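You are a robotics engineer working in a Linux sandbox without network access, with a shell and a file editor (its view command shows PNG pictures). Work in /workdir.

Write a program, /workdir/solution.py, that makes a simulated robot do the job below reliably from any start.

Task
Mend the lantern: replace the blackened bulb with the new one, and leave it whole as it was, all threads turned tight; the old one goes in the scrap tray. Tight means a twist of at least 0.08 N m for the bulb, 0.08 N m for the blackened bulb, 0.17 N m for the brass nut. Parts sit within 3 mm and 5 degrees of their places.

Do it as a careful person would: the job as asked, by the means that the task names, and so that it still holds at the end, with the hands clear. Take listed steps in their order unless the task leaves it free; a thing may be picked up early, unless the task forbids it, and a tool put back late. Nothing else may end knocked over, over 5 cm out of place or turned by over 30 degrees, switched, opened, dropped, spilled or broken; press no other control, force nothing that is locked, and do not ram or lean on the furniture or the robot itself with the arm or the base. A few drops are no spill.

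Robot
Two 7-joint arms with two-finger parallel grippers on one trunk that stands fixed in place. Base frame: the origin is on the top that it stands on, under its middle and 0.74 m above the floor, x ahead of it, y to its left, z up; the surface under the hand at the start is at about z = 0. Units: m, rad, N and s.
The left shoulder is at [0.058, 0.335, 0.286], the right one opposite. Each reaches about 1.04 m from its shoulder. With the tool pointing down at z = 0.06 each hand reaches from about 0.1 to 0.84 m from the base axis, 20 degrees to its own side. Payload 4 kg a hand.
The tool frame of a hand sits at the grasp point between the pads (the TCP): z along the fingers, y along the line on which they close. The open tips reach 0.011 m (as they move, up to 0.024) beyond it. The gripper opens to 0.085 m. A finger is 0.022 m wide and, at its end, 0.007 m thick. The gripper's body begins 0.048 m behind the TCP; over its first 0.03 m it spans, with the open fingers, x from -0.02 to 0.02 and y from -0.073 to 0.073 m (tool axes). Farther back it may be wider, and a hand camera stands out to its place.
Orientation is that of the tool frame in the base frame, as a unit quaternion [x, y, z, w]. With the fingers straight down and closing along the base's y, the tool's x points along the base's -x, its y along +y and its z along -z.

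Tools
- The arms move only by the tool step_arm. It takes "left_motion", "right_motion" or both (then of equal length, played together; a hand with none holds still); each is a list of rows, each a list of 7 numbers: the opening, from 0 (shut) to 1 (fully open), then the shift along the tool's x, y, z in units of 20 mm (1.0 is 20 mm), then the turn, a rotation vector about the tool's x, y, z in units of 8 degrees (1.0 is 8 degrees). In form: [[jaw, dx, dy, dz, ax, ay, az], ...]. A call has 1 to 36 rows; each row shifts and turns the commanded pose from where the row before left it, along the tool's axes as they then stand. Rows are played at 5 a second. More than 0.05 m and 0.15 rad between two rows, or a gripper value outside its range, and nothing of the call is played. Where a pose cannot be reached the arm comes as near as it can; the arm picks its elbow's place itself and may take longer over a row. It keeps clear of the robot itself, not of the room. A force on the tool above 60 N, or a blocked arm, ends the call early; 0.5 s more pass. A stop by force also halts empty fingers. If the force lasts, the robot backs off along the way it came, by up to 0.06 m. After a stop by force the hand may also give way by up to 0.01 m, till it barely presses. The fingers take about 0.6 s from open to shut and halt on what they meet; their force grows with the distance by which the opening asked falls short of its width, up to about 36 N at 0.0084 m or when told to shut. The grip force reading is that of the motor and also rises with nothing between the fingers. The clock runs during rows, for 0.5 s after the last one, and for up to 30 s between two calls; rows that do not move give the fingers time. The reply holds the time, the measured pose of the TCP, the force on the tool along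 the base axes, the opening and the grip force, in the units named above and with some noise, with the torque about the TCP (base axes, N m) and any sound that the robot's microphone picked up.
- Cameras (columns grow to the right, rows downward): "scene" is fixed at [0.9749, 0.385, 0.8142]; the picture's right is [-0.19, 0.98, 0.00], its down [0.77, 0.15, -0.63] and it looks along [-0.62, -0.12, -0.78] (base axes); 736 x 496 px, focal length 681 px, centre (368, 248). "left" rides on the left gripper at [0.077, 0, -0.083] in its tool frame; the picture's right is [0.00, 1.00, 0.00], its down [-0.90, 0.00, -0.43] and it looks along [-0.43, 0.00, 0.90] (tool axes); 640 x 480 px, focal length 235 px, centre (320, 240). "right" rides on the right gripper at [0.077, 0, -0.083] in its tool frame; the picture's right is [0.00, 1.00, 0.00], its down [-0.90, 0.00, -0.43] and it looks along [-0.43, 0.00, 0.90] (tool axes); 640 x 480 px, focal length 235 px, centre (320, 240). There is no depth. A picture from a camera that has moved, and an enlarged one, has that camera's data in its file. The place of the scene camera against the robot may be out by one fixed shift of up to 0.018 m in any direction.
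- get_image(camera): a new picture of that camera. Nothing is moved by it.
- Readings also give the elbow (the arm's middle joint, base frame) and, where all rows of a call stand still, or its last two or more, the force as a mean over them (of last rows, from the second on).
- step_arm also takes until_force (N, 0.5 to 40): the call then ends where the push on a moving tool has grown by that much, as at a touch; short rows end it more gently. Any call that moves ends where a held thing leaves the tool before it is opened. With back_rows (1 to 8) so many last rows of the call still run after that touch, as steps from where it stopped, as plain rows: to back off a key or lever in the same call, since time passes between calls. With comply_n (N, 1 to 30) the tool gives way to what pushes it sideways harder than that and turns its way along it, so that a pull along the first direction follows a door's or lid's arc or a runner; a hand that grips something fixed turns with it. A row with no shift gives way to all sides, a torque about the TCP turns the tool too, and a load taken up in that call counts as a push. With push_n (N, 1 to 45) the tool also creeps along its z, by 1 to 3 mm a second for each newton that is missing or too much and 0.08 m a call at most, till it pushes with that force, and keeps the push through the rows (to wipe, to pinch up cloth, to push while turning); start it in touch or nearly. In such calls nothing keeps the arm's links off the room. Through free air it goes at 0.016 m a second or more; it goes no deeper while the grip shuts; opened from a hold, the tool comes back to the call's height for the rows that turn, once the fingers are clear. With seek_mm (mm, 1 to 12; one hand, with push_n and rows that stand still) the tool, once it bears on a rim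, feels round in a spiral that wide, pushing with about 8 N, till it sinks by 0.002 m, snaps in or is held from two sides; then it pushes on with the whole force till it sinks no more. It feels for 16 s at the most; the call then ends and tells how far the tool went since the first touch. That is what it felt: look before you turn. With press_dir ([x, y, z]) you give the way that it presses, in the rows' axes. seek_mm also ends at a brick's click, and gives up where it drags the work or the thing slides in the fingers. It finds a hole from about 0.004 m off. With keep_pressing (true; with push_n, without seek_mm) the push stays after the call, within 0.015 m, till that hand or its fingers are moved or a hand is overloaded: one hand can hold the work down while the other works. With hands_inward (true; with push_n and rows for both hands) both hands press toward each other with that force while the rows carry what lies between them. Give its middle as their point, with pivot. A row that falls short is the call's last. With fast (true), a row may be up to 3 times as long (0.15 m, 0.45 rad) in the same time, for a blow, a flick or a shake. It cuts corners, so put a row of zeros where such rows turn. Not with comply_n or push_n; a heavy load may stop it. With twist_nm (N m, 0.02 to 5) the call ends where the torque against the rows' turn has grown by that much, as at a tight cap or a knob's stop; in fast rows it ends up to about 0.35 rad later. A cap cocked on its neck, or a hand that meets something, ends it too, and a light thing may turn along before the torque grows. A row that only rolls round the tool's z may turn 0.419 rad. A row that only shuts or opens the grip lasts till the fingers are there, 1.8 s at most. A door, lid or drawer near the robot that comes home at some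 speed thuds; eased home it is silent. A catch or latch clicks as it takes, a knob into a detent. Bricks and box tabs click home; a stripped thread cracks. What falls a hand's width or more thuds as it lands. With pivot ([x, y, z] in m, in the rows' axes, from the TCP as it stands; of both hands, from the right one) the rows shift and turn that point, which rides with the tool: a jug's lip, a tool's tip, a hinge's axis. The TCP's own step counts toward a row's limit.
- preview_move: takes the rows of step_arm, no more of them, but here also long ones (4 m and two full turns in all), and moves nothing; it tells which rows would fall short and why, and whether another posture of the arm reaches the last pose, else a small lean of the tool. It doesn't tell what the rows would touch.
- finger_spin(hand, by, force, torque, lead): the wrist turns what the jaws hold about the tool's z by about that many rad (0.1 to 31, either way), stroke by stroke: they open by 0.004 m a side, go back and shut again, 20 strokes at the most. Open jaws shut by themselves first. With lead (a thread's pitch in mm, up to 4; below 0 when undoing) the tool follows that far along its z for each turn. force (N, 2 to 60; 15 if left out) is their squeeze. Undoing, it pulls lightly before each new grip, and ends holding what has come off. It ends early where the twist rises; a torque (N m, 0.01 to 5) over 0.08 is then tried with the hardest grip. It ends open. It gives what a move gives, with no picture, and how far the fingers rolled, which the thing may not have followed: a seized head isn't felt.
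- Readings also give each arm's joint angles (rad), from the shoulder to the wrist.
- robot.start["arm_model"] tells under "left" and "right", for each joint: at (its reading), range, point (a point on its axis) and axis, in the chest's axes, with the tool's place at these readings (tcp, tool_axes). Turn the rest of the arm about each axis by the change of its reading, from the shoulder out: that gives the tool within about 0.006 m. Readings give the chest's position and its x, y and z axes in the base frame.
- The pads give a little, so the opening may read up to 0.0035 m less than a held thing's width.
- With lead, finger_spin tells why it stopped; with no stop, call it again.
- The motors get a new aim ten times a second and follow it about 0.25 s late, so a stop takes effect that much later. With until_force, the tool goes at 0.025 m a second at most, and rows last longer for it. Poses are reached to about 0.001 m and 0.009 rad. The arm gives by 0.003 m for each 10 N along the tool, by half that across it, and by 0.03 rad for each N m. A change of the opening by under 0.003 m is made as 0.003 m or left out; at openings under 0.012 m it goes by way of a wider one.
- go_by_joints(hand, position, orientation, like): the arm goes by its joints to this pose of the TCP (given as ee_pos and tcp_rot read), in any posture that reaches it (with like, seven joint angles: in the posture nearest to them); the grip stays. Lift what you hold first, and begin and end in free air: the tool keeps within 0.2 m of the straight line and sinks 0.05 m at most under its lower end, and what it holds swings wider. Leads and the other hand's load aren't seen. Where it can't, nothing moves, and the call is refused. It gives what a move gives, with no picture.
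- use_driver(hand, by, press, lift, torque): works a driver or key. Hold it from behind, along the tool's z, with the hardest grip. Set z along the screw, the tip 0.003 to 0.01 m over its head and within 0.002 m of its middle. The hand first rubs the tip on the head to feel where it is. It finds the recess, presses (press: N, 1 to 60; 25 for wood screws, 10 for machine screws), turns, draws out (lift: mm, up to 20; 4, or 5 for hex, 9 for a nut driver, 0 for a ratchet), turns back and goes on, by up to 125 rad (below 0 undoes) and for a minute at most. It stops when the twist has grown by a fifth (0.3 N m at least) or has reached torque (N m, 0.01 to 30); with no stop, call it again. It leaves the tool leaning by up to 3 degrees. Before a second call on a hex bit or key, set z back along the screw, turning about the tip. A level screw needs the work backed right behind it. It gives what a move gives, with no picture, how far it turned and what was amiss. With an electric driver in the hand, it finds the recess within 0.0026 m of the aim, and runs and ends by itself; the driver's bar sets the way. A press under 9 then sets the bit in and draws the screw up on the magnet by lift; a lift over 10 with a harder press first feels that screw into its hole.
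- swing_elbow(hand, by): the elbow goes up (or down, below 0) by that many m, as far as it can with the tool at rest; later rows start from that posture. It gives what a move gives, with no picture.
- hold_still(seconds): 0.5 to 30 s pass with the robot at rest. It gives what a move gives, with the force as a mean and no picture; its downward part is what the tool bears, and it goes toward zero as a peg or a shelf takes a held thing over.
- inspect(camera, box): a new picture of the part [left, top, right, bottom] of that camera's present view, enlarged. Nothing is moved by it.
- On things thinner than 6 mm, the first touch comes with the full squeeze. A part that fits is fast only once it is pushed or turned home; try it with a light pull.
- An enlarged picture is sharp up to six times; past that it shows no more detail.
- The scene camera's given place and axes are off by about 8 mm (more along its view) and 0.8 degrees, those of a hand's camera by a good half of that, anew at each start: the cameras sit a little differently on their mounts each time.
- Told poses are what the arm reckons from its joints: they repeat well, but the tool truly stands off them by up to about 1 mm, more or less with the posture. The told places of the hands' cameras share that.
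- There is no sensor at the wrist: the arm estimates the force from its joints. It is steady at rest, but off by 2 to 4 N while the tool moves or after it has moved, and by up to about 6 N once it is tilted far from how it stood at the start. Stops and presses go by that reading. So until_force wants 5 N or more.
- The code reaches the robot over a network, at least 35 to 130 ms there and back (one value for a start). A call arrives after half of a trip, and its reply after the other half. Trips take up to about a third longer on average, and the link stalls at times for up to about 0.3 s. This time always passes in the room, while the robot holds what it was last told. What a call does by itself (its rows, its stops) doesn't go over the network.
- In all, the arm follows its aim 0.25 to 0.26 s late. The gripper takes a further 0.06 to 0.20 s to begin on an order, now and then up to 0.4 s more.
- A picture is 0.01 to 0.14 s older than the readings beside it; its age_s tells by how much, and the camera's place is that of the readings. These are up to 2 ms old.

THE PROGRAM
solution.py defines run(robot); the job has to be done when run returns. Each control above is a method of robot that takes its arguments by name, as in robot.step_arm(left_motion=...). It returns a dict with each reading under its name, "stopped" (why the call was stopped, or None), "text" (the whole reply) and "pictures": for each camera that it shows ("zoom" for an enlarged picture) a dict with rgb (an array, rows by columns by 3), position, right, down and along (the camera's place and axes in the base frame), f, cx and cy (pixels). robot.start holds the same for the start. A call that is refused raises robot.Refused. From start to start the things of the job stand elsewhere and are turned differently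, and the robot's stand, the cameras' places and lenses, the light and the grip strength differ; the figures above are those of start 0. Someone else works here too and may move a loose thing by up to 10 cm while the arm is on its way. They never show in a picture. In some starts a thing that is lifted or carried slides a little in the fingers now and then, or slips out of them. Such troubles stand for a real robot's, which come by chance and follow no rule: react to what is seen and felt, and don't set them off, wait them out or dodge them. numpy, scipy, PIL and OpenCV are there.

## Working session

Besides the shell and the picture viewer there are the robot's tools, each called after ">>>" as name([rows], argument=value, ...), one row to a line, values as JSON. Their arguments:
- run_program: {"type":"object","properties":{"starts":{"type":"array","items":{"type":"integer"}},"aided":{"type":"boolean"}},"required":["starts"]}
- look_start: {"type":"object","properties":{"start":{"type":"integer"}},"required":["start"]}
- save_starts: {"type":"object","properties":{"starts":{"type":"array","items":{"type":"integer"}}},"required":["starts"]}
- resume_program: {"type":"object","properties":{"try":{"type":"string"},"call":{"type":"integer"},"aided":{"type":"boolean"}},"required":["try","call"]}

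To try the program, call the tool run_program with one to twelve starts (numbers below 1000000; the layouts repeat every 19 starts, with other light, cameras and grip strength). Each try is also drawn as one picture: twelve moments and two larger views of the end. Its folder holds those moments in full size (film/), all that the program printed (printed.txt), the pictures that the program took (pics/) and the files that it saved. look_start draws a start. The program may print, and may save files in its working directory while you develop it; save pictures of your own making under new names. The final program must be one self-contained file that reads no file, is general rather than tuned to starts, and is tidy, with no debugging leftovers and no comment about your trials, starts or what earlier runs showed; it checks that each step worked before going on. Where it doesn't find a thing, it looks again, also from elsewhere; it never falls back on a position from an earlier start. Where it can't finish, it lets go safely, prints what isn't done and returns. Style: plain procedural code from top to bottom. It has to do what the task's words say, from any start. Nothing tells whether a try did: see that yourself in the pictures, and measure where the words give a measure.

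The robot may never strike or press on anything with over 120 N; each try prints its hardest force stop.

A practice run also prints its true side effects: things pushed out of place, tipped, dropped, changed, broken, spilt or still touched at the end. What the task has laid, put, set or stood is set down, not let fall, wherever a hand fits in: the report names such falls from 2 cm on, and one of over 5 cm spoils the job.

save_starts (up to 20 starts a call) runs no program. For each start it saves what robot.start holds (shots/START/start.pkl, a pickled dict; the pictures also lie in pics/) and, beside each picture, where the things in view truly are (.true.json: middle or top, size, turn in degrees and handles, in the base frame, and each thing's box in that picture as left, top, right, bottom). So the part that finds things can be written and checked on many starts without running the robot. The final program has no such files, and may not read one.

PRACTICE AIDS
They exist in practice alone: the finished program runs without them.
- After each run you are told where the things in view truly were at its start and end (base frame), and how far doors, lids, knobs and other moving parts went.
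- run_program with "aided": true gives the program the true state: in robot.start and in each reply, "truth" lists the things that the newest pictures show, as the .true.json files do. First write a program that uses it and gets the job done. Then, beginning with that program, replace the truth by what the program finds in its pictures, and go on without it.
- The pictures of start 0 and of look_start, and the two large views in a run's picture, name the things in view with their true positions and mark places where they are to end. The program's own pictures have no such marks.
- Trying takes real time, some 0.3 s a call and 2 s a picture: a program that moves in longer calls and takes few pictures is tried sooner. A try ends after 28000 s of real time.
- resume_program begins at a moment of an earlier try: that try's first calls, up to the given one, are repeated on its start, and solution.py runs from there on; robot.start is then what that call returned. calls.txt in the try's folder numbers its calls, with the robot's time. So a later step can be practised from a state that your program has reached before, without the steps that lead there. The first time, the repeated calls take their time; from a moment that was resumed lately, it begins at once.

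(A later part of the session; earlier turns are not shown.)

View /tmp/a.png

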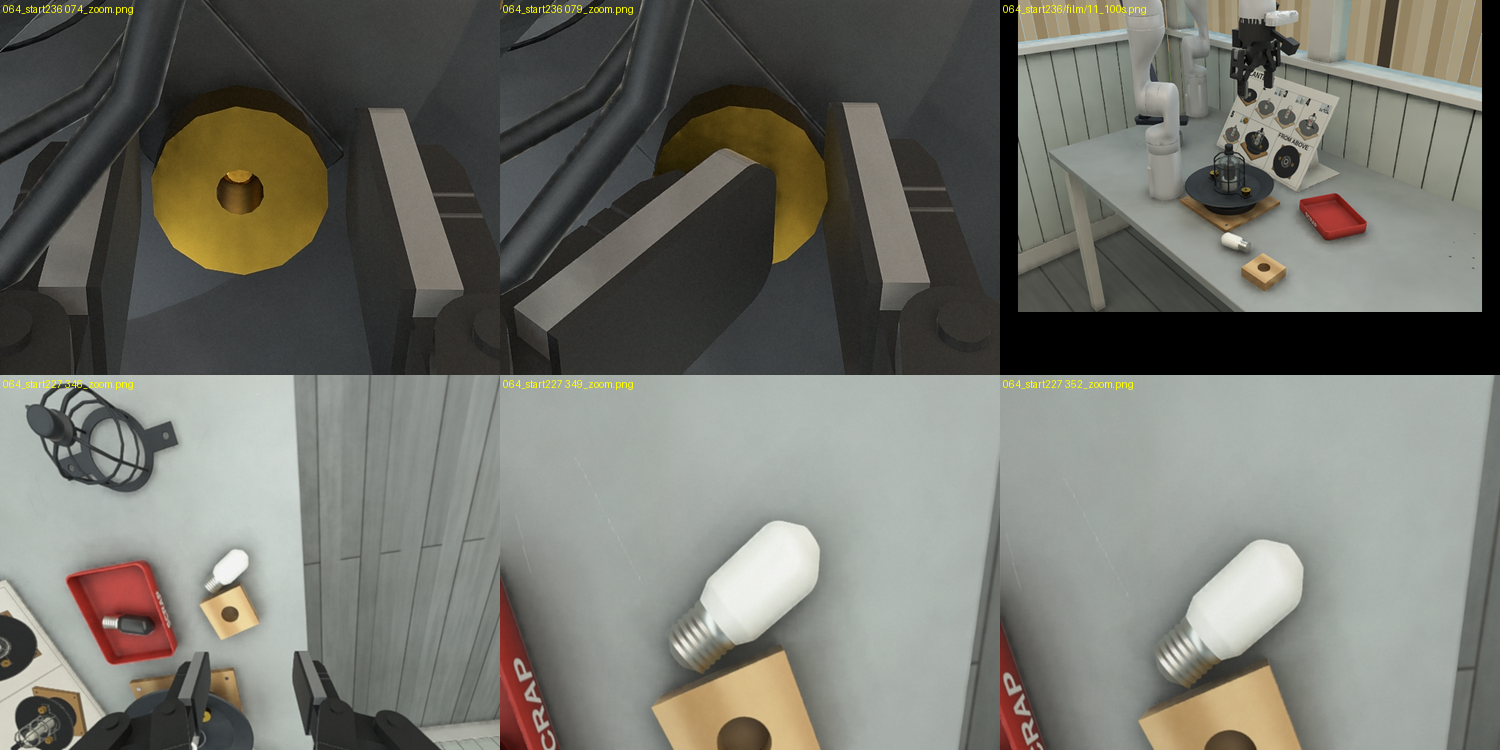

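```bash
cd /workdir; cmp solution.py old/final_064.py && echo same; wc -l solution.py; ls; ls runs | tail -20
```

```text
same
1848 solution.py
dev
old
pics
runs
shots
solution.py
src
start0
059_start223
059_start224
059_start225
059_start228
060_start218
061_start218
062_start218
063_start218
064_start226
064_start227
064_start229
064_start230
064_start231
064_start232
064_start233
064_start234
064_start235
064_start236
064_start237
064_start247
```

```bash
cd /workdir; cat src/00_sizes.py src/10_motion.py
```

```text
"""Mend the lantern: nuts, cage and globe off, bulb exchanged, everything back and tight."""
import cv2
import numpy as np
from scipy import ndimage
from scipy.optimize import least_squares
from scipy.spatial.transform import Rotation

UP = np.array([0.0, 0.0, 1.0])
FULL_OPENING = 0.085
ROW_SHIFT, ROW_TURN = 0.02, np.radians(8)
UPPER_ARM, FOREARM, WRIST_TO_TOOL = 0.421, 0.314, 0.31
MAP_CELL, MAP_REACH, CLEARANCE = 0.004, 1.4, 0.035

# Sizes of the parts, and their heights over the table in the whole lantern.
DISH_RADIUS, DISH_TOP, DISH_FLOOR = 0.121, 0.068, 0.056
STUD_RADIUS, STUD_TOP = 0.066, 0.0665
NUT_RADIUS, NUT_TOP, NUT_THREAD, NUT_PITCH = 0.01237, 0.075, 0.0062, 0.001
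TAB_THICKNESS, TAB_HOLE = 0.003, 0.0035
GLOBE_RADIUS, GLOBE_SHOULDER = 0.029, 0.076
GLOBE_ALONG, GLOBE_RADII = [-0.047, 0.034, 0.04, 0.0475, 0.05], [0.029, 0.029, 0.0255, 0.012, 0.004]
BULB_RADIUS, BULB_LENGTH, BULB_GLASS, BULB_PITCH = 0.0165, 0.079, 0.053, 0.0036
GLASS_ALONG, GLASS_RADII = [-0.0265, -0.0183, 0.013, 0.0165, 0.0195, 0.0265], [0.0125, 0.0165, 0.0165, 0.0153, 0.013, 0.0045]
BULB_SEATED, BULB_LOOSE, SOCKET_TOP = 0.058, 0.070, 0.086
TRAY_TOP, TRAY_FLOOR, BLOCK_TOP = 0.03, 0.004, 0.026
LEAFLET_LENGTH, LEAFLET_DEPTH, LEAFLET_RUN, LEAFLET_TOP = 0.42, 0.215, 0.153, 0.27

# The middle of the lantern as (radius, top) steps, by its topmost part; and a part on the table as (radius, top).
STAGES = {"socket": [(0.021, SOCKET_TOP)], "bulb": [(0.025, BULB_LOOSE + BULB_LENGTH)], "globe": [(GLOBE_RADIUS, 0.15)],
          "cage": [(0.045, 0.15), (0.03, 0.165), (0.013, 0.184)]}
ON_TABLE = {"bulb": (0.05, 2 * BULB_RADIUS), "globe": (0.045, 0.094), "cage": (0.08, 0.128)}

# How nuts and bulbs are held: the tool's lean, its distance from the part, and the jaws' openings.
NUT_LEAN, NUT_DEPTH, NUT_SWEEP = np.radians(15), 0.019, np.radians([10, 17, 42])
NUT_CLEAR, NUT_ROLL, NUT_GRIP, NUT_SQUEEZE = 0.032, 0.028, 0.018, 0.014
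BULB_HOLD, BULB_CLEAR, BULB_GRIP, BULB_STROKE, TRAY_LEAN = 0.071, 0.046, 0.026, 2.2, np.radians(48)

# The two covers: the height and the width at which each is gripped, how far that lies beyond the tool's point,
# the openings that clear and hold it, half the size of its foot, and what it covers.
COVERS = {"cage": dict(height=0.1195, width=0.0215, depth=0.0175, clear=0.05, shut=0.012, foot=(0.045, 0.078), under="globe"),
          "globe": dict(height=0.064, width=0.058, depth=0.008, clear=0.08, shut=0.052, foot=(0.027, 0.027), under="bulb")}

# The leans that take the hand nearer to its shoulder or farther from it than it gets upright.
LEANS = np.radians([0, 18, -18])
HAND_CAMERA = np.array([0.077, 0.0, -0.083])

state = {}


class Trouble(Exception):
    """A step did not work."""


class NoWay(Trouble):
    """The hand gets to none of the poses that would do."""


class Slipped(Trouble):
    """The fingers do not hold what they should."""


class Misfit(Slipped):
    """What the fingers hold does not go into its place."""


# ---------------------------------------------------------------- geometry

def unit(angle):
    return np.array([np.cos(angle), np.sin(angle), 0.0])


def heading_of(vector):
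    return np.arctan2(vector[1], vector[0])


def wrap(angle):
    return (angle + np.pi) % (2 * np.pi) - np.pi


def at_height(point, z):
    return np.array([point[0], point[1], z])


def gap(a, b):
    return np.hypot(a[..., 0] - b[..., 0], a[..., 1] - b[..., 1])


def turned(vector):
    return Rotation.from_rotvec(vector).as_matrix()


def turn_of(matrix):
    return Rotation.from_matrix(matrix).as_rotvec()


def attitude(heading, lean=0.0):
    """Fingers down, the camera away from heading, the wrist leaning toward it."""
    return turned(heading * UP) @ np.diag([-1.0, 1.0, -1.0]) @ turned([0.0, lean, 0.0])


def heading_and_swing(axes):
    pivot = np.cross(-UP, axes[:, 2])
    sine = np.linalg.norm(pivot)
    swing = pivot / max(sine, 1e-9) * np.arctan2(sine, -axes[2, 2])
    return heading_of((turned(-swing) @ axes)[:, 1]) - np.pi / 2, swing


def circle(middle, radius, count=24):
    return np.array([middle + radius * unit(2 * np.pi * i / count) for i in range(count)])


def lattice(low, high):
    sides = [np.linspace(a, b, 2 + int((b - a) / 0.012)) for a, b in zip(low, high)]
    return np.stack(np.meshgrid(*sides), -1).reshape(-1, 3)


def disc(radius, cell, size=None):
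    steps = np.arange(-round((size or radius) / cell), round((size or radius) / cell) + 1) * cell
    return (np.hypot(*np.meshgrid(steps, steps)) <= radius).astype(np.float32)


# ---------------------------------------------------------------- moving

def command(control, **arguments):
    reply = getattr(state["robot"], control)(**arguments)
    state["now"].update(reply)
    return reply


def reading(hand, name):
    return np.array(state["now"][f"{hand}_{name}"])


def pose(hand):
    return reading(hand, "ee_pos"), Rotation.from_quat(reading(hand, "tcp_rot")).as_matrix()


def facing(hand):
    return heading_and_swing(pose(hand)[1])[0]


def lean_of(hand):
    """Which of the usual leans the hand has."""
    return LEANS[np.argmin(np.abs(LEANS - np.arcsin(pose(hand)[1][2, 0])))]


def shoulder(hand):
    points = state["robot"].start["arm_model"][hand]["point"]
    return at_height(points[0], points[1][2]) + state["now"]["chest position"]


def rows_along(start, path, longest, widest=0.147):
    """Rows through (place, axes, opening) points, in whole steps of 0.1 mm and 1 mrad."""
    place, axes = start
    rows = []
    for goal, goal_axes, opening in path:
        count = max(np.linalg.norm(goal - place) / longest, np.linalg.norm(turn_of(axes.T @ goal_axes)) / widest)
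        for left in range(max(1, int(np.ceil(count))), 0, -1):
            shift = np.round(axes.T @ (goal - place) / left, 4)
            turn = np.round(turn_of(axes.T @ goal_axes) / left, 3)
            place, axes = place + axes @ shift, axes @ turned(turn)
            rows.append([float(x) for x in (opening / FULL_OPENING, *shift / ROW_SHIFT, *turn / ROW_TURN)])
    return rows


def follow(hand, path, start=None, longest=0.04, **options):
    """Play a path; true if it ended at the touch or twist that was asked for."""
    rows = rows_along(start or pose(hand), path, longest)
    state["opening"][hand] = path[-1][2]
    for first in range(0, len(rows), 36):
        reply = command("step_arm", **{f"{hand}_motion": rows[first:first + 36]}, **options)
        why = reply["stopped"] or ""
        if "left the tool" in why:
            raise Slipped(f"the {hand} hand lost what it held")
        if "out of reach" in reply["text"]:
            raise Trouble(f"the {hand} hand fell short of its path")
        if "asked" in why:
            return True
        if why:
            raise Trouble(why)
    return False


def move(hand, place, axes=None, opening=None, **options):
    axes = pose(hand)[1] if axes is None else axes
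    return follow(hand, [(place, axes, state["opening"][hand] if opening is None else opening)], **options)


def rise(hand, by, **options):
    return move(hand, pose(hand)[0] + by * UP, **options)


def set_opening(hand, opening):
    move(hand, *pose(hand), opening)
    return float(reading(hand, "gripper_width"))


def in_reach(hand, poses):
    rows = rows_along(pose(hand), [(*each, state["opening"][hand]) for each in poses], longest=9, widest=9)
    return "every row is in reach" in state["robot"].preview_move(**{f"{hand}_motion": rows})["text"]


def elbow_and_wrist(hand, place, axes):
    """Where these joints lie for a pose of the tool, with the elbow up."""
    wrist = place - WRIST_TO_TOOL * axes[:, 2]
    span = np.linalg.norm(wrist - shoulder(hand))
    out = (wrist - shoulder(hand)) / span
    up = (UP - out[2] * out) / np.sqrt(1 - out[2] ** 2)
    cosine = min(1.0, (UPPER_ARM ** 2 + span ** 2 - FOREARM ** 2) / (2 * UPPER_ARM * span))
    return shoulder(hand) + UPPER_ARM * (cosine * out + np.sqrt(1 - cosine ** 2) * up), wrist


def arm_spans(hand, place, axes):
    """Whether the wrist of this pose lies at a workable distance from the shoulder."""
    return 0.238 < np.linalg.norm(elbow_and_wrist(hand, place, axes)[1] - shoulder(hand)) < 0.728


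def strain(hand, place, axes):
    """Over 1 where this pose needs the arm folded or stretched far, or the wrist nearly straight, bent or twisted far."""
    elbow, wrist = elbow_and_wrist(hand, place, axes)
    span, aside = np.linalg.norm(wrist - shoulder(hand)), unit(heading_of(wrist - shoulder(hand)) + np.pi / 2)
    forearm = (wrist - elbow) / np.linalg.norm(wrist - elbow)
    hinge = np.cross(forearm, axes[:, 2]) / np.linalg.norm(np.cross(forearm, axes[:, 2]))
    bend, roll, twist = np.arccos(np.clip([forearm @ axes[:, 2], hinge @ aside, -hinge @ axes[:, 1]], -1, 1))
    return max(span / 0.69, 0.26 / span, abs(bend - 1.1) / 0.85, roll / 1.8, twist / 1.8)


def easy_headings(hand, place, count):
    """Headings all round, those that twist the wrist least at this place first."""
    turns = sorted((wrap(2 * np.pi * i / count) for i in range(count)), key=abs)
    return [heading_of(shoulder(hand) - place) + turn for turn in turns]


def upright_poses(hand, place):
    return [(place, attitude(heading)) for heading in easy_headings(hand, place, 4)]


def within_reach(hand, place):
    """The nearest place at the same height that the hand reaches with its fingers down."""
    away, up = at_height(place - shoulder(hand), 0.0), place[2] + WRIST_TO_TOOL - shoulder(hand)[2]
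    distance = np.linalg.norm(away)
    return place + away * (np.clip(distance, 0.19, np.sqrt(0.71 ** 2 - up ** 2)) / distance - 1)


def straighten(hand):
    """Bring the arm back into its plain posture, high over the table."""
    place, axes = pose(hand)
    way_up = [(place + 0.06 * UP, axes), (within_reach(hand, at_height(place, 0.36)), axes)]
    if place[2] < 0.3:
        if not in_reach(hand, way_up):
            return
        follow(hand, [(*each, state["opening"][hand]) for each in way_up])
    bearing, sense = heading_of(state.get("lantern", place) - shoulder(hand)), 1 if hand == "right" else -1
    for distance in (0.42, 0.55, 0.3):
        for turn in (0.0, 1.5, -1.5):
            try:
                command("go_by_joints", hand=hand, like=[sense * bearing, 0.3, 0.0, 1.6, 0.0, 1.2, sense * turn],
                        position=list(at_height(shoulder(hand) + distance * unit(bearing), 0.36)),
                        orientation=list(Rotation.from_matrix(attitude(bearing + np.pi + turn)).as_quat()))
                return
            except state["robot"].Refused:
                continue


def keep_elbow_up(hand):
    if reading(hand, "elbow")[2] < elbow_and_wrist(hand, *pose(hand))[0][2] - 0.03:
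        command("swing_elbow", hand=hand, by=0.3)


def mind_posture(hand):
    """Keep the elbow up, and the shoulder and the wrist from staying turned over."""
    keep_elbow_up(hand)
    joints = reading(hand, "joint angles")
    if abs(joints[2]) > 1.5 or abs(joints[4]) > 2.2 or joints[5] < 0:
        straighten(hand)


# ---------------------------------------------------------------- keeping clear

def tip_reach(opening):
    return np.sqrt(0.0572 ** 2 - (opening / 2 - 0.0057) ** 2) - 0.0335


def hand_points(opening):
    """Points that fill the fingers, their links, the camera and the wrist, in the tool's frame."""
    tip, pad = tip_reach(opening), opening / 2
    half = np.vstack([lattice(*box) for box in (
        ((-0.011, pad, tip - 0.01), (0.011, pad + 0.008, tip)),
        ((-0.011, pad, tip - 0.044), (0.011, pad + 0.013, tip - 0.01)),
        ((-0.0135, 0, -0.04), (0.0135, pad + 0.031, tip - 0.044)),
        ((-0.0195, 0, -0.09), (0.0195, 0.06 + 0.155 * opening, -0.04)),
        ((-0.053, 0, -0.122), (0.098, 0.015, -0.084)),
        ((-0.0375, 0, -0.14), (0.0375, 0.0375, -0.103)),
        ((-0.05, 0, -0.36), (0.075, 0.05, -0.138)))])
    return np.vstack([half, half * [1, -1, 1]])


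def map_cells(points):
    return np.round((np.asarray(points)[:, :2] + MAP_REACH) / MAP_CELL).astype(np.int32)


def height_map(margin, without=()):
    """How high things stand over each cell of the table, each widened by the margin."""
    heights = np.zeros((round(2 * MAP_REACH / MAP_CELL),) * 2, np.float32)
    slabs = [slab for name, thing in state["things"].items() if name not in without for slab in thing]
    for outline, top in sorted(slabs, key=lambda slab: slab[1]):
        cv2.fillConvexPoly(heights, cv2.convexHull(map_cells(outline)), float(top))
    return cv2.dilate(heights, disc(margin, MAP_CELL).astype(np.uint8))


def headroom(heights, hand, points, place, axes):
    """How far these points of the hand stay over everything, and the forearm too, wherever the elbow swings."""
    elbow, wrist = elbow_and_wrist(hand, place, axes)
    out = (wrist - shoulder(hand)) / np.linalg.norm(wrist - shoulder(hand))
    forearms = np.vstack([np.linspace(wrist, wrist + turned(swing * out) @ (elbow - wrist), 12) for swing in (-0.8, 0.0, 0.8)])
    spots = np.vstack([place + points @ axes.T, *(forearms[:, None] + circle(-0.055 * UP, 0.06, 6))])
    columns, rows = map_cells(spots).T
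    return (spots[:, 2] - heights[rows, columns]).min()


def crossings(hand, start, goal):
    """Ways from one pose to another, in an arc about the shoulder: the wrist unwinding first, then round the other way."""
    (first, swing), (last, goal_swing) = heading_and_swing(start[1]), heading_and_swing(goal[1])
    (bearing, goal_bearing), ranges = zip(*((heading_of(p - shoulder(hand)), gap(p, shoulder(hand))) for p, _ in (start, goal)))
    sweep = wrap(goal_bearing - bearing)
    roll = reading(hand, "joint angles")[6] * (1 if hand == "right" else -1)
    best = wrap(last - goal_bearing - np.pi) - roll - wrap(first - bearing - np.pi - roll) + sweep
    for spin in (best, best - np.copysign(2 * np.pi, best)):
        count = max(gap(start[0], goal[0]) / 0.035, abs(spin) / 0.28, np.linalg.norm(goal_swing - swing) / 0.14)
        yield [(at_height(shoulder(hand) + np.interp(s, (0, 1), ranges) * unit(bearing + s * sweep), np.interp(s, (0, 1), (start[0][2], goal[0][2]))),
                turned(swing + s * (goal_swing - swing)) @ attitude(first + s * spin))
               for s in np.linspace(0, 1, 2 + min(int(count), 28))]


def try_travel(hand, place, axes, then=()):
    """Go up, over everything and down to a pose, if that and the poses after it are in reach."""
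    heights = height_map(0.012)
    points = np.vstack([hand_points(state["opening"][hand]), *state["load"][hand]])
    for way in crossings(hand, pose(hand), (place, axes)):
        least = ndimage.maximum_filter1d([p[2] + CLEARANCE - headroom(heights, hand, points, p, a) for p, a in way], 3)
        least = np.minimum(np.maximum.accumulate(least), np.maximum.accumulate(least[::-1])[::-1])
        way = [(at_height(p, max(p[2], z)), a) for (p, a), z in zip(way, least)]
        if least.max() < 0.5 and in_reach(hand, [*way, (place, axes), *then]):
            if way[0][0][2] > pose(hand)[0][2] + 0.002:
                move(hand, *way[0])
            follow(hand, [(*each, state["opening"][hand]) for each in way[1:]])
            if way[-1][0][2] > place[2] + 0.002:
                move(hand, place, axes)
            return True
    return False


def travel_to_any(hand, poses, above=0.0):
    """Travel to a height above the first of these poses that can be reached, and return that pose."""
    poses = sorted((each for each in poses if arm_spans(hand, *each)), key=lambda each: round(max(1.0, strain(hand, *each)), 2))
    for ready in (mind_posture, straighten) if poses else ():
        ready(hand)
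        for place, axes in poses[:40]:
            if try_travel(hand, place + above * UP, axes, [(place, axes)]):
                return place, axes
    raise NoWay(f"the {hand} hand finds no clear way")


def travel(hand, place, axes, above=0.0):
    travel_to_any(hand, [(place, axes)], above)
```

```bash
cd /workdir; cat src/50_common.py src/60_nuts.py
```

```text
# ---------------------------------------------------------------- holding and placing

def grip(hand, opening, width, load):
    """Shut on a thing of this width; load is the room it takes up, in the tool's frame."""
    if not -0.004 < set_opening(hand, opening) - width < 0.007:
        raise Slipped(f"the {hand} hand missed its grip")
    state["load"][hand] = [load]


def let_go(hand, opening):
    state["load"][hand] = []
    set_opening(hand, opening)


def close_in(hand, place, axes):
    """Bring the open fingers down round a thing."""
    move(hand, at_height(place, pose(hand)[0][2]), axes)
    if move(hand, place, axes, until_force=8) and pose(hand)[0][2] > place[2] + 0.003:
        rise(hand, 0.03)
        raise Slipped(f"the {hand} hand came down on something")


def lift_off_table(hand):
    """Lift the held thing a little, and draw it out from under the dish's rim."""
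    rise(hand, 0.028, longest=0.004)
    place, axes = pose(hand)
    under = DISH_RADIUS + 0.008 - gap(place + state["load"][hand][0] @ axes.T, state["lantern"]).min()
    if under > 0:
        move(hand, place + under * unit(heading_of(place - state["lantern"])), longest=0.01)


def feel_down(hand, depth):
    """Sink gently till something is touched; the tool's height there."""
    if not rise(hand, -depth, longest=0.002, until_force=6):
        raise Misfit(f"the {hand} hand felt nothing under it")
    return pose(hand)[0][2]


def move_exactly(hand, place, axes):
    for _ in range(3):
        if gap(pose(hand)[0], place) > 0.0003:
            move(hand, place, axes)


def lower_into(hand, place, axes, rim, spacing):
    """Lower the held thing, which may have slid down in the fingers, into its seat; while it lands on the rim, try round about.

    The search goes widest along the pads, for that is the way in which a thing swings between them.
    """
    def land(offset):
        over = min(landings, default=place[2] + 0.008) + rim + 0.003
        rise(hand, over - pose(hand)[0][2], longest=0.005)
        move_exactly(hand, at_height(place + offset, over), axes)
        return feel_down(hand, over - place[2] + 0.012)

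    if move(hand, place + (rim + 0.011) * UP, axes, until_force=8):
        raise Misfit("a part catches on the way to its seat")
    across = unit(heading_of(axes[:, 1]))
    steps = sorted(((a + b % 2 / 2, 0.87 * b) for a in range(-5, 5) for b in range(-2, 3)), key=lambda s: np.hypot(s[0], 2 * s[1]))
    offsets = [spacing * (a * np.cross(across, UP) + b * across) for a, b in steps[:13]]
    landings = []
    for offset in offsets:
        landings.append(land(offset))
        if landings[-1] < place[2] - 0.005:
            raise Misfit("a part has swung in the fingers")
        if min(landings) < place[2] + 0.45 * rim or np.ptp(landings) > 0.6 * rim:
            if landings[-1] < min(landings) + 0.3 * rim or land(offsets[np.argmin(landings)]) < min(landings) + 0.3 * rim:
                return
    raise Misfit("a part does not go into its seat")


def with_retries(step, *arguments):
    """Do a step, and begin it anew each time that a grip fails."""
    for _ in range(8):
        try:
            return step(*arguments)
        except Slipped as slip:
            print(f"Trying again: {slip}.")
            command("hold_still", seconds=1.0)
    raise Trouble("a grip fails again and again")


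def roomy(hand, poses, opening, without=(), margins=(0.02, 0.01, 0.004, 0.0)):
    """Those poses at which the hand touches nothing, the ones with most room first."""
    poses, points, found = list(poses), hand_points(opening), []
    for margin in margins:
        heights = height_map(margin, without)
        clear = [headroom(heights, hand, points, *each) > 0.002 for each in poses]
        found += [each for each, ok in zip(poses, clear) if ok]
        poses = [each for each, ok in zip(poses, clear) if not ok]
    return found


def look_from_above(hand, middle, z, reach=None):
    """Look with the camera as nearly straight over middle as the arm gets, and the tool at the height z."""
    attitudes = [attitude(heading, lean) for lean in LEANS[:2] for heading in easy_headings(hand, middle, 12)]
    poses = [(at_height(middle - axes @ HAND_CAMERA, z), axes) for axes in attitudes]
    try:
        travel_to_any(hand, roomy(hand, poses, state["opening"][hand], margins=[0.012]))
    except NoWay:
        travel_to_any(hand, roomy(hand, upright_poses(hand, within_reach(hand, at_height(middle, z))), state["opening"][hand]))
    return look(hand, None if reach is None else middle, reach)


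def places_to_try(hand, spot, guesses_in):
    """Where a thing was last, and then wherever something like it shows in wider looks."""
    yield spot
    ahead = unit(heading_of(spot - shoulder(hand)))
    for out, z, reach in ((0.05, 0.28, 0.14), (-0.04, 0.24, 0.14), (0.09, 0.34, 0.3)):
        yield from guesses_in(look_from_above(hand, spot + out * ahead, z, reach + 0.07), spot, reach)


def find(hand, name, spot, guesses_in, sight):
    """Where a loose thing is, as sighted from close over it."""
    for guess in places_to_try(hand, spot, guesses_in):
        try:
            for _ in range(3):
                before, guess = guess, sight(hand, guess)
                if gap(guess, before) < 0.008:
                    return guess
        except (NoWay, Slipped):
            continue
    raise Trouble(f"{name} is not to be seen")


def near_robot(points):
    """Which points lie by an arm's stand or under the hand that waits."""
    stands = np.minimum(gap(points, shoulder("left")), gap(points, shoulder("right")))
    return (stands < 0.06) | (gap(points, waiting_place(state["helper"])) < 0.1)


def parking_spots(hand, radius, near=None):
    """Places with this much bare table round them and out of the way of the work, the best or the nearest first."""
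    grid, bare = state["table"]
    columns, rows = map_cells(grid.reshape(-1, 3)).T
    free = bare & ~near_robot(grid) & (height_map(0.008)[rows, columns] == 0).reshape(bare.shape)
    room, away = ndimage.distance_transform_edt(free) * MAP_CELL - radius, gap(grid, shoulder(hand))
    score = 1 + 5 * np.minimum(room, 0.035) + np.minimum(gap(grid, state["lantern"]), 0.28) - 0.5 * away
    for spot in state["spots"].values():
        score += np.minimum(gap(grid, spot), 0.2)
    if near is not None:
        score += 3 * np.maximum(0, 1 - gap(grid, near))
    return peaks(score * (room > 0) * (away > 0.3) * (away < 0.67), grid, 0, 0.04, 8)


def waiting_place(hand):
    """High up and drawn in, on the side where the hand began."""
    bearing = heading_of(state["robot"].start[f"{hand}_ee_pos"] - shoulder(hand))
    return at_height(shoulder(hand) + 0.32 * unit(bearing), 0.38)


def withdraw(hand):
    travel_to_any(hand, upright_poses(hand, waiting_place(hand)))


def step_aside(hand):
    """Stretch the arm out low along the table, so that the other hand can work close by its shoulder."""
    turn = np.radians(-20 if hand == "right" else 20)
    bearings = [state["outward"] + each for each in (turn, 2 * turn, 0.0)]
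    travel_to_any(hand, [(at_height(shoulder(hand) + 0.62 * unit(each), 0.22), attitude(each + np.pi)) for each in bearings])


def take_turn(hand):
    """Make this hand the one that works at the lantern."""
    if state["working"] != hand:
        (withdraw if hand == state["main"] else step_aside)(state["working"])
        state["working"] = hand


def lantern_stands(stage):
    state["stage"] = stage
    state["things"]["lantern"] = [(circle(state["lantern"], radius), top) for radius, top in STAGES[stage]]


def over_lantern(hand):
    return gap(pose(hand)[0], state["lantern"]) < 0.06


# ---------------------------------------------------------------- getting to know the table

def find_lantern():
    """Choose the hand that does most of the work and bring it over the lantern."""
    for hand in ("left", "right"):
        try_travel(hand, within_reach(hand, at_height(pose(hand)[0], 0.36)), pose(hand)[1])
    for _ in range(2):
        withdraw("left")
        withdraw("right")
        scene = mounted(command("get_image", camera="scene")["pictures"]["scene"], np.zeros(6))
        for guess in dishes_in([scene, look("left"), look("right")], np.array([0.3, 0.0, 0.0]), 0.8):
            hand, other = sorted(("left", "right"), key=lambda each: gap(shoulder(each), guess))
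            state.update(main=hand, working=hand, helper=other)
            withdraw(other)
            for turn in np.radians([150, 90, 210, 270]):
                axes = attitude(heading_of(guess - shoulder(hand)) + turn)
                if not try_travel(hand, within_reach(hand, at_height(guess, 0.35)), axes):
                    continue
                guess = (dishes_in([look(hand)], guess, 0.35) or [guess])[0]
                middle = at_height(guess, NUT_TOP)
                tops = [top for top, _ in nuts_in(look(hand, middle, 0.12), middle, 0.1)]
                if len(tops) == 2 and abs(gap(*tops) - 2 * STUD_RADIUS) < 0.012:
                    return note_lantern(tops)
    raise Trouble("the lantern is not to be seen")


def note_lantern(tops):
    state["tops"] = sorted(tops, key=np.linalg.norm)
    state["lantern"] = at_height(np.mean(tops, axis=0), 0.0)
    state["outward"] = heading_of(state["tops"][1] - state["tops"][0])
    state["things"]["dish"] = [(circle(state["lantern"], DISH_RADIUS + 0.001), DISH_TOP),
                               (circle(state["lantern"], 0.088), NUT_TOP)]
    lantern_stands("cage")


def calibrate(hand):
    """Sight both nuts from several sides and heights to learn how the hand's camera sits."""
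    middle, sightings = at_height(state["lantern"], NUT_TOP), []
    for z, turn in ((0.34, 90), (0.24, 90), (0.24, 180), (0.24, 270), (0.34, 270), (0.28, 225), (0.28, 135), (0.3, 45)):
        if len(sightings) < 9 and try_travel(hand, within_reach(hand, at_height(middle, z)), attitude(state["outward"] + np.radians(turn))):
            view = look(hand, middle, 0.1)
            for index, top in enumerate(state["tops"]):
                sightings += [(view, index, project(view, seen)) for seen, _ in nuts_in(view, top, 0.025)[:1]]
    if len(sightings) >= 6:
        state["mount"][hand], tops, misfit = solve_mount(sightings, state["tops"])
        if misfit < 0.0006:
            return tops
    raise Trouble(f"the {hand} camera does not see the nuts well enough")


def survey():
    """Map the bare table and what stands on it, looking from more places until tray and new bulb are found."""
    hand, lantern, outward = state["main"], state["lantern"], state["outward"]
    views = []
    for out, aside, turn in ((0, 0, 270), (0, 0, 90), (0.33, 0, 90), (0.33, 0, 270), (0.2, -0.15, 180), (0.45, 0.1, 180)):
        place = within_reach(hand, at_height(lantern + out * unit(outward) + aside * unit(outward + np.pi / 2), 0.35))
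        if try_travel(hand, place, attitude(outward + np.radians(turn))):
            views.append(look(hand))
        if len(views) >= 3 and note_table(views):
            return
    raise Trouble("the tray or the new bulb is not to be seen")


def note_table(views):
    """Note what these pictures show of the table; true if the tray and the new bulb are among it."""
    lantern = state["lantern"]
    grid = level_grid(lantern, 0.7, 0.0, MAP_CELL)
    bare = np.any([bare_table_in(view, grid) for view in views], axis=0)
    labels, _ = ndimage.label(~bare)
    state["table"] = grid, bare | (np.bincount(labels.ravel())[labels] * MAP_CELL ** 2 < 0.0004)
    state["things"]["leaflet"] = leaflet_in(views, lantern)
    state["things"]["wood"] = [(patch, BLOCK_TOP) for view in views for patch in wooden_things_in(view, lantern, 0.55)]
    trays = [tray for tray in (tray_in(view, lantern, 0.6) for view in views) if tray is not None]
    whites = [spot for view in views[::-1] for spot in bulbs_in(view, lantern, 0.55)]
    if trays and whites:
        note_tray(trays[-1])
        note_spot("bulb", whites[0])
    return bool(trays and whites)


def note_tray(corners):
    state["tray"] = corners
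    state["things"]["tray"] = [(corners[[i - 1, i]], TRAY_TOP) for i in range(4)]


def note_spot(name, spot):
    radius, top = ON_TABLE[name]
    state["spots"][name] = at_height(spot, 0.0)
    state["things"][name] = [(circle(spot, radius), top)]


def forget_spot(name):
    state["spots"].pop(name, None)
    state["things"].pop(name, None)


def on_open_table(spot):
    """Whether there is table about this spot, and neither the leaflet nor the robot on it."""
    grid, bare = state["table"]
    column, row = map_cells([spot])[0]
    covered = height_map(0.01, ["dish", "wood", "tray", *state["spots"]])[row, column] > 0
    return bare[gap(grid, spot) < 0.07].mean() > 0.1 and not covered and not near_robot(spot)


def bulbs_in(view, middle, reach):
    return filter(on_open_table, white_things_in(view, middle, reach))


def prepare():
    find_lantern()
    note_lantern(calibrate(state["main"]))
    survey()
    state["nuts"] = [plan_nut(top) for top in state["tops"]]


# ---------------------------------------------------------------- the nuts

def stance(top, heading):
    """The leaning pose whose fingertips hold the nut with this top, beside the cage."""
    axes = attitude(heading, NUT_LEAN)
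    return top - 0.005 * UP - NUT_DEPTH * axes[:, 2], axes


def plan_nut(top):
    """The hand that turns a nut, the headings it sweeps between, and where the nut waits on the dish."""
    outward = heading_of(top - state["lantern"])
    for hand in (state["main"], state["helper"]):
        bearing = heading_of(top - shoulder(hand))
        for side in sorted((1, -1), key=lambda each: np.cos(outward + each * NUT_SWEEP[1:].mean() - bearing)):
            nearest, near, far = outward + side * NUT_SWEEP
            if all(arm_spans(hand, *stance(top, heading)) for heading in (near, far)):
                waiting = at_height(state["lantern"] + 0.074 * unit(outward + side * np.radians(38)), NUT_TOP - TAB_THICKNESS)
                return dict(hand=hand, stud=top, nearest=nearest, near=near, far=far, waiting=waiting, radius=NUT_RADIUS, height=0.0)
    raise Trouble("a nut is out of reach")


def see_nut(nut, guess, reach=0.01):
    """The nut's top as the hand sees it near a guess; its size in the picture gives its distance."""
    for _ in range(2):
        view = look(nut["hand"], guess, reach + 0.018)
        for top, radius in nuts_in(view, guess, reach):
            return view["place"] + (top - view["place"]) * nut["radius"] / radius, top, radius
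    raise Slipped("a nut is not where it should be")


def on_stud(nut):
    return nut["stud"] + nut["height"] * UP


def measure_nut(nut):
    """How far the nut stands over its tight place."""
    keep_elbow_up(nut["hand"])
    move(nut["hand"], *stance(on_stud(nut), nut["far"]), NUT_CLEAR)
    top = see_nut(nut, on_stud(nut))[0]
    if gap(top, nut["stud"]) > 0.003:
        raise Slipped("a nut is off its stud")
    nut["height"] = float(np.clip(top[2] - NUT_TOP, 0, NUT_THREAD))
    return top[2] - NUT_TOP


def stroke_nut(nut, way, count):
    """Turn the nut by gripping, sweeping and going back open; way is 1 to undo it and -1 to do it up."""
    hand, headings = nut["hand"], np.linspace(*sorted((nut["near"], nut["far"]))[::way], 4)
    sweep = [stance(on_stud(nut), heading) for heading in headings]
    stroke = [(*each, NUT_GRIP) for each in sweep] + [(*each, NUT_CLEAR) for each in sweep[::-1]]
    for first in range(0, count, 4):
        move(hand, *sweep[0], NUT_CLEAR)
        follow(hand, stroke * min(4, count - first), start=sweep[0])


def roll_nut(nut, way, count):
    """Spin the loose nut by drawing one pad along it and the other one back, a sixth of a turn at most each time."""
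    hand, heading = nut["hand"], (2 * nut["near"] + nut["far"]) / 3
    place, axes = stance(on_stud(nut), heading)
    out, aside = unit(heading), 0.0034 * way * unit(heading + np.pi / 2)
    corners = [(0.009, -1), (0.003, -1), (-0.003, -1), (-0.003, 1), (0.003, 1), (0.009, 1)]
    loop, home = [(place + a * out + b * aside, axes, NUT_ROLL) for a, b in corners], place + 0.009 * out
    move(hand, place, axes, NUT_CLEAR)
    for first in range(0, count, 5):
        move(hand, home, axes, NUT_ROLL)
        follow(hand, loop * min(5, count - first) + [(home, axes, NUT_ROLL)], start=(home, axes))
    move(hand, place, axes, NUT_CLEAR)


def note_hold(nut, top):
    place, axes = pose(nut["hand"])
    nut["held"] = axes.T @ (top - place)


def grip_nut(nut, top):
    note_hold(nut, top)
    grip(nut["hand"], NUT_SQUEEZE, 2 * NUT_RADIUS, lattice((-0.013, -0.013, 0.012), (0.013, 0.013, 0.032)))


def held_top(nut):
    place, axes = pose(nut["hand"])
    return place + axes @ nut["held"]


def lifts_off(nut):
    """Pull lightly at the held nut; if it is still on its thread, let it go."""
    hand = nut["hand"]
    start = pose(hand)[0]
    if not rise(hand, 0.005, longest=0.0013, until_force=8) and pose(hand)[0][2] > start[2] + 0.003:
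        return True
    let_go(hand, NUT_CLEAR)
    del nut["lying"]
    return False


def reach_round_nut(nut):
    """Bring the open fingers down round the nut on its stud."""
    hand = nut["hand"]
    let_go(hand, NUT_CLEAR)
    travel(hand, *stance(on_stud(nut), nut["far"]), above=0.03)
    close_in(hand, *stance(see_nut(nut, on_stud(nut))[1], nut["far"]))


def loosen_nut(nut):
    """Work at a nut that has not risen with slow, wide strokes and the hardest grip."""
    hand, ends = nut["hand"], sorted((nut["nearest"], nut["far"]))
    sweep = [(*stance(on_stud(nut), heading), NUT_SQUEEZE) for heading in np.linspace(*ends, 34)]
    for _ in range(12):
        for _ in range(8):
            move(hand, *sweep[0][:2], NUT_CLEAR)
            follow(hand, sweep, start=sweep[0][:2])
            set_opening(hand, NUT_CLEAR)
        if measure_nut(nut) > 0.0008:
            return
    raise Trouble("a nut is seized")


def undo_nut(nut):
    """Turn the nut off its thread; it ends in the fingers just over its stud, or lies loose there."""
    hand = nut["hand"]
    if not state["mount"][hand].any():
        nut["stud"] = min(calibrate(hand), key=lambda top: gap(top, nut["stud"]))
    reach_round_nut(nut)
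    if nut["height"] == 0:
        _, nut["stud"], nut["radius"] = see_nut(nut, nut["stud"])
    stroke_nut(nut, 1, 4)
    measure_nut(nut)
    for _ in range(4):
        if nut["height"] < NUT_THREAD - 0.002:
            roll_nut(nut, 1, int(5.5 * (NUT_THREAD - 0.001 - nut["height"]) / NUT_PITCH))
            if measure_nut(nut) < 0.0006:
                loosen_nut(nut)
    for _ in range(12):
        stroke_nut(nut, 1, int(np.clip(16 * (NUT_THREAD - nut["height"]) / NUT_PITCH + 2, 4, 32)))
        nut["lying"] = on_stud(nut)
        measure_nut(nut)
        move(hand, *stance(on_stud(nut), nut["far"]))
        grip_nut(nut, on_stud(nut))
        if lifts_off(nut):
            return
    raise Trouble("a nut does not come off")


def stance_at(nut, top):
    """The deepest grip on the nut anywhere on the dish, with the hand beside what stands in its middle and over the stud."""
    hand, outward = nut["hand"], heading_of(top - state["lantern"])
    side = np.copysign(1, wrap((nut["near"] + nut["far"]) / 2 - outward))
    heights, points, grips = height_map(0.0, ["dish"]), hand_points(NUT_CLEAR), []
    for heading in outward + side * np.radians([21, -21, 0, 32, -32, 42, -42, 63, -63, 90, -90]):
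        for shift in (0.0, 0.0035, 0.007):
            place, axes = stance(top + shift * unit(heading), heading)
            x, y, z = axes.T @ (at_height(nut["stud"], STUD_TOP) - place)
            lift = max(0.0, tip_reach(NUT_CLEAR) + 0.001 - z) if abs(x) < 0.015 and 0.012 < abs(y) < 0.029 else 0.0
            if arm_spans(hand, place, axes) and headroom(heights, hand, points, place + lift * UP, axes) >= 0:
                grips.append((lift + 0.3 * shift, (place + lift * UP, axes)))
    if not grips:
        raise NoWay("a nut lies out of reach")
    return min(grips, key=lambda each: each[0])[1]


def may_be(nut, place):
    """Whether brass at this place may be this nut: it is on the dish, and is not the other one."""
    other = next(each for each in state["nuts"] if each is not nut)
    return gap(place, state["lantern"]) < DISH_RADIUS and gap(place, other.get("lying", other["stud"])) > NUT_RADIUS


def find_flat_nut(nut):
    """The top of the loose nut, where it lies flat on the dish, on a tab or on its stud."""
    def guesses_in(view, middle, reach):
        return [top for top, _ in nuts_in(view, middle, reach) if may_be(nut, top)]

    def sight(hand, guess):
        travel(hand, *stance_at(nut, guess), above=0.025)
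        top = see_nut(nut, guess, 0.02)[0]
        if not -0.0055 < top[2] - NUT_TOP < (0.011 if gap(top, nut["stud"]) < 0.005 else 0.003):
            raise Slipped("a nut does not lie flat")
        return top

    return find(nut["hand"], "a nut", nut["lying"], guesses_in, sight)


def find_leaning_nut(nut):
    """Where the top of the leaning nut would be if it lay flat, from the middle of its brass as seen from straight above."""
    def guesses_in(view, middle, reach):
        return [spot for spot in brass_in(view, middle, reach) if may_be(nut, spot)]

    def sight(hand, guess):
        for spot in guesses_in(look_from_above(hand, guess, 0.22, 0.05), guess, 0.03):
            return spot
        raise Slipped("a nut is not where it should be")

    spot = find(nut["hand"], "a nut", at_height(nut["lying"], NUT_TOP), guesses_in, sight)
    return at_height(spot, nut["waiting"][2] + np.interp(gap(spot, state["lantern"]), (0.08, 0.11), (0, DISH_TOP - DISH_FLOOR)))


def take_nut(nut):
    close_in(nut["hand"], *stance_at(nut, nut["lying"]))
    grip_nut(nut, nut["lying"])
    if gap(nut["lying"], nut["stud"]) < 0.003 and not lifts_off(nut):
        raise Slipped("a nut is on its thread")


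def fetch_nut(nut):
    """Find the loose nut and take hold of it; one that leans on something is laid flat first."""
    let_go(nut["hand"], NUT_CLEAR)
    try:
        nut["lying"] = find_flat_nut(nut)
    except Trouble:
        nut["lying"] = find_leaning_nut(nut)
        travel(nut["hand"], *stance_at(nut, nut["lying"]), above=0.025)
        take_nut(nut)
        park_nut(nut)
        raise Slipped("a nut did not lie flat")
    take_nut(nut)


def carry_nut(nut, goal, heading):
    """Take the held nut to just above a place for its top, no higher than the stud makes it necessary."""
    hand = nut["hand"]
    first, way = facing(hand), []
    for top, turn in zip(np.linspace(held_top(nut), goal, 6), np.linspace(0, wrap(heading - first), 6)):
        least = NUT_TOP + np.interp(gap(top, nut["stud"]), (0.012, 0.04), (NUT_THREAD + 0.006, 0.002))
        axes = attitude(first + turn, NUT_LEAN)
        way.append((at_height(top, max(least, top[2] + 0.002)) - axes @ nut["held"], axes, NUT_SQUEEZE))
    try:
        if gap(held_top(nut), goal) < 0.06:
            follow(hand, way, longest=0.005)
        else:
            travel(hand, *way[-1][:2])
    finally:
        nut["lying"] = at_height(held_top(nut), NUT_TOP)


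def park_nut(nut):
    """Lay the held nut on the dish."""
    hand = nut["hand"]
    carry_nut(nut, nut["waiting"], heading_and_swing(stance_at(nut, nut["waiting"])[1])[0])
    feel_down(hand, 0.015)
    let_go(hand, NUT_CLEAR)
    rise(hand, 0.03)
    nut["lying"] = see_nut(nut, nut["waiting"])[0]


def clear_dish():
    """See that both nuts still lie out of the way, and lay back one that has been moved."""
    middle = at_height(state["lantern"], NUT_TOP - TAB_THICKNESS)
    take_turn(state["main"])
    tops = [top for top, _ in nuts_in(look_from_above(state["main"], middle, 0.24, DISH_RADIUS), middle, DISH_RADIUS)]
    strays = [top for top in tops if all(gap(top, nut["waiting"]) > 0.008 for nut in state["nuts"])]
    for nut in state["nuts"]:
        if strays and all(gap(top, nut["waiting"]) > 0.008 for top in tops):
            nut["lying"] = min(strays, key=lambda top: gap(top, nut["lying"]))
            take_turn(nut["hand"])
            fetch_nut(nut)
            park_nut(nut)
    take_turn(state["main"])


def set_on_stud(nut):
    """Lower the held nut till it sinks onto its stud; if it slides or tips in the fingers, or stays high, lay it back."""
    hand = nut["hand"]
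    carry_nut(nut, on_stud(nut), nut["far"])
    top = see_nut(nut, held_top(nut), 0.014)[0]
    steady = np.linalg.norm(top - held_top(nut)) < 0.0045
    note_hold(nut, top)
    for _ in range(4):
        if steady:
            move_exactly(hand, pose(hand)[0] + on_stud(nut) - held_top(nut) + 0.006 * UP, attitude(nut["far"], NUT_LEAN))
            feel_down(hand, 0.015)
            steady = np.linalg.norm(see_nut(nut, on_stud(nut))[0] - held_top(nut)) < 0.0018
            if steady and held_top(nut)[2] < on_stud(nut)[2] + 0.001:
                return
            rise(hand, 0.006, longest=0.002)
    note_hold(nut, see_nut(nut, held_top(nut), 0.014)[0] - 0.004 * UP)
    park_nut(nut)
    raise Misfit("a nut does not go onto its stud")


def start_nut(nut):
    """Fetch the nut from the dish and turn it till it has taken its thread."""
    fetch_nut(nut)
    nut["height"] = NUT_THREAD
    set_on_stud(nut)
    let_go(nut["hand"], NUT_CLEAR)
    for _ in range(4):
        stroke_nut(nut, -1, 12)
        if measure_nut(nut) < NUT_THREAD - 0.001:
            del nut["lying"]
            return
    raise Slipped("a nut does not take its thread")


def tighten_nut(nut):
    """Stroke on until the twist keeps coming. Only a nut's flats take much of it, so each sweep is wide and is finished."""
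    hand, ends = nut["hand"], sorted((nut["nearest"], nut["far"]), reverse=True)
    sweep = [(*stance(on_stud(nut), heading), NUT_SQUEEZE) for heading in np.linspace(*ends, 9)]
    felt = []
    for _ in range(40):
        move(hand, *sweep[0][:2], NUT_CLEAR)
        felt.append(follow(hand, sweep, start=sweep[0][:2], twist_nm=0.24))
        if felt[-1]:
            follow(hand, sweep[-1:], start=stance(on_stud(nut), facing(hand)))
        set_opening(hand, NUT_CLEAR)
        if sum(felt[-7:]) == 6:
            return
    raise Trouble("a nut does not get tight")


def do_up_nut(nut):
    for _ in range(5):
        roll_nut(nut, -1, int(7 * nut["height"] / NUT_PITCH) + 2)
        if measure_nut(nut) < 0.0005:
            break
    tighten_nut(nut)
    if measure_nut(nut) > 0.002:
        raise Trouble("a nut jams above its seat")
    rise(nut["hand"], 0.04)


def take_off_nut(index):
    nut = state["nuts"][index]
    take_turn(nut["hand"])
    (fetch_nut if "lying" in nut else undo_nut)(nut)
    park_nut(nut)


def put_back_nut(index):
    nut = state["nuts"][index]
    take_turn(nut["hand"])
    (start_nut if "lying" in nut else reach_round_nut)(nut)
    do_up_nut(nut)
```

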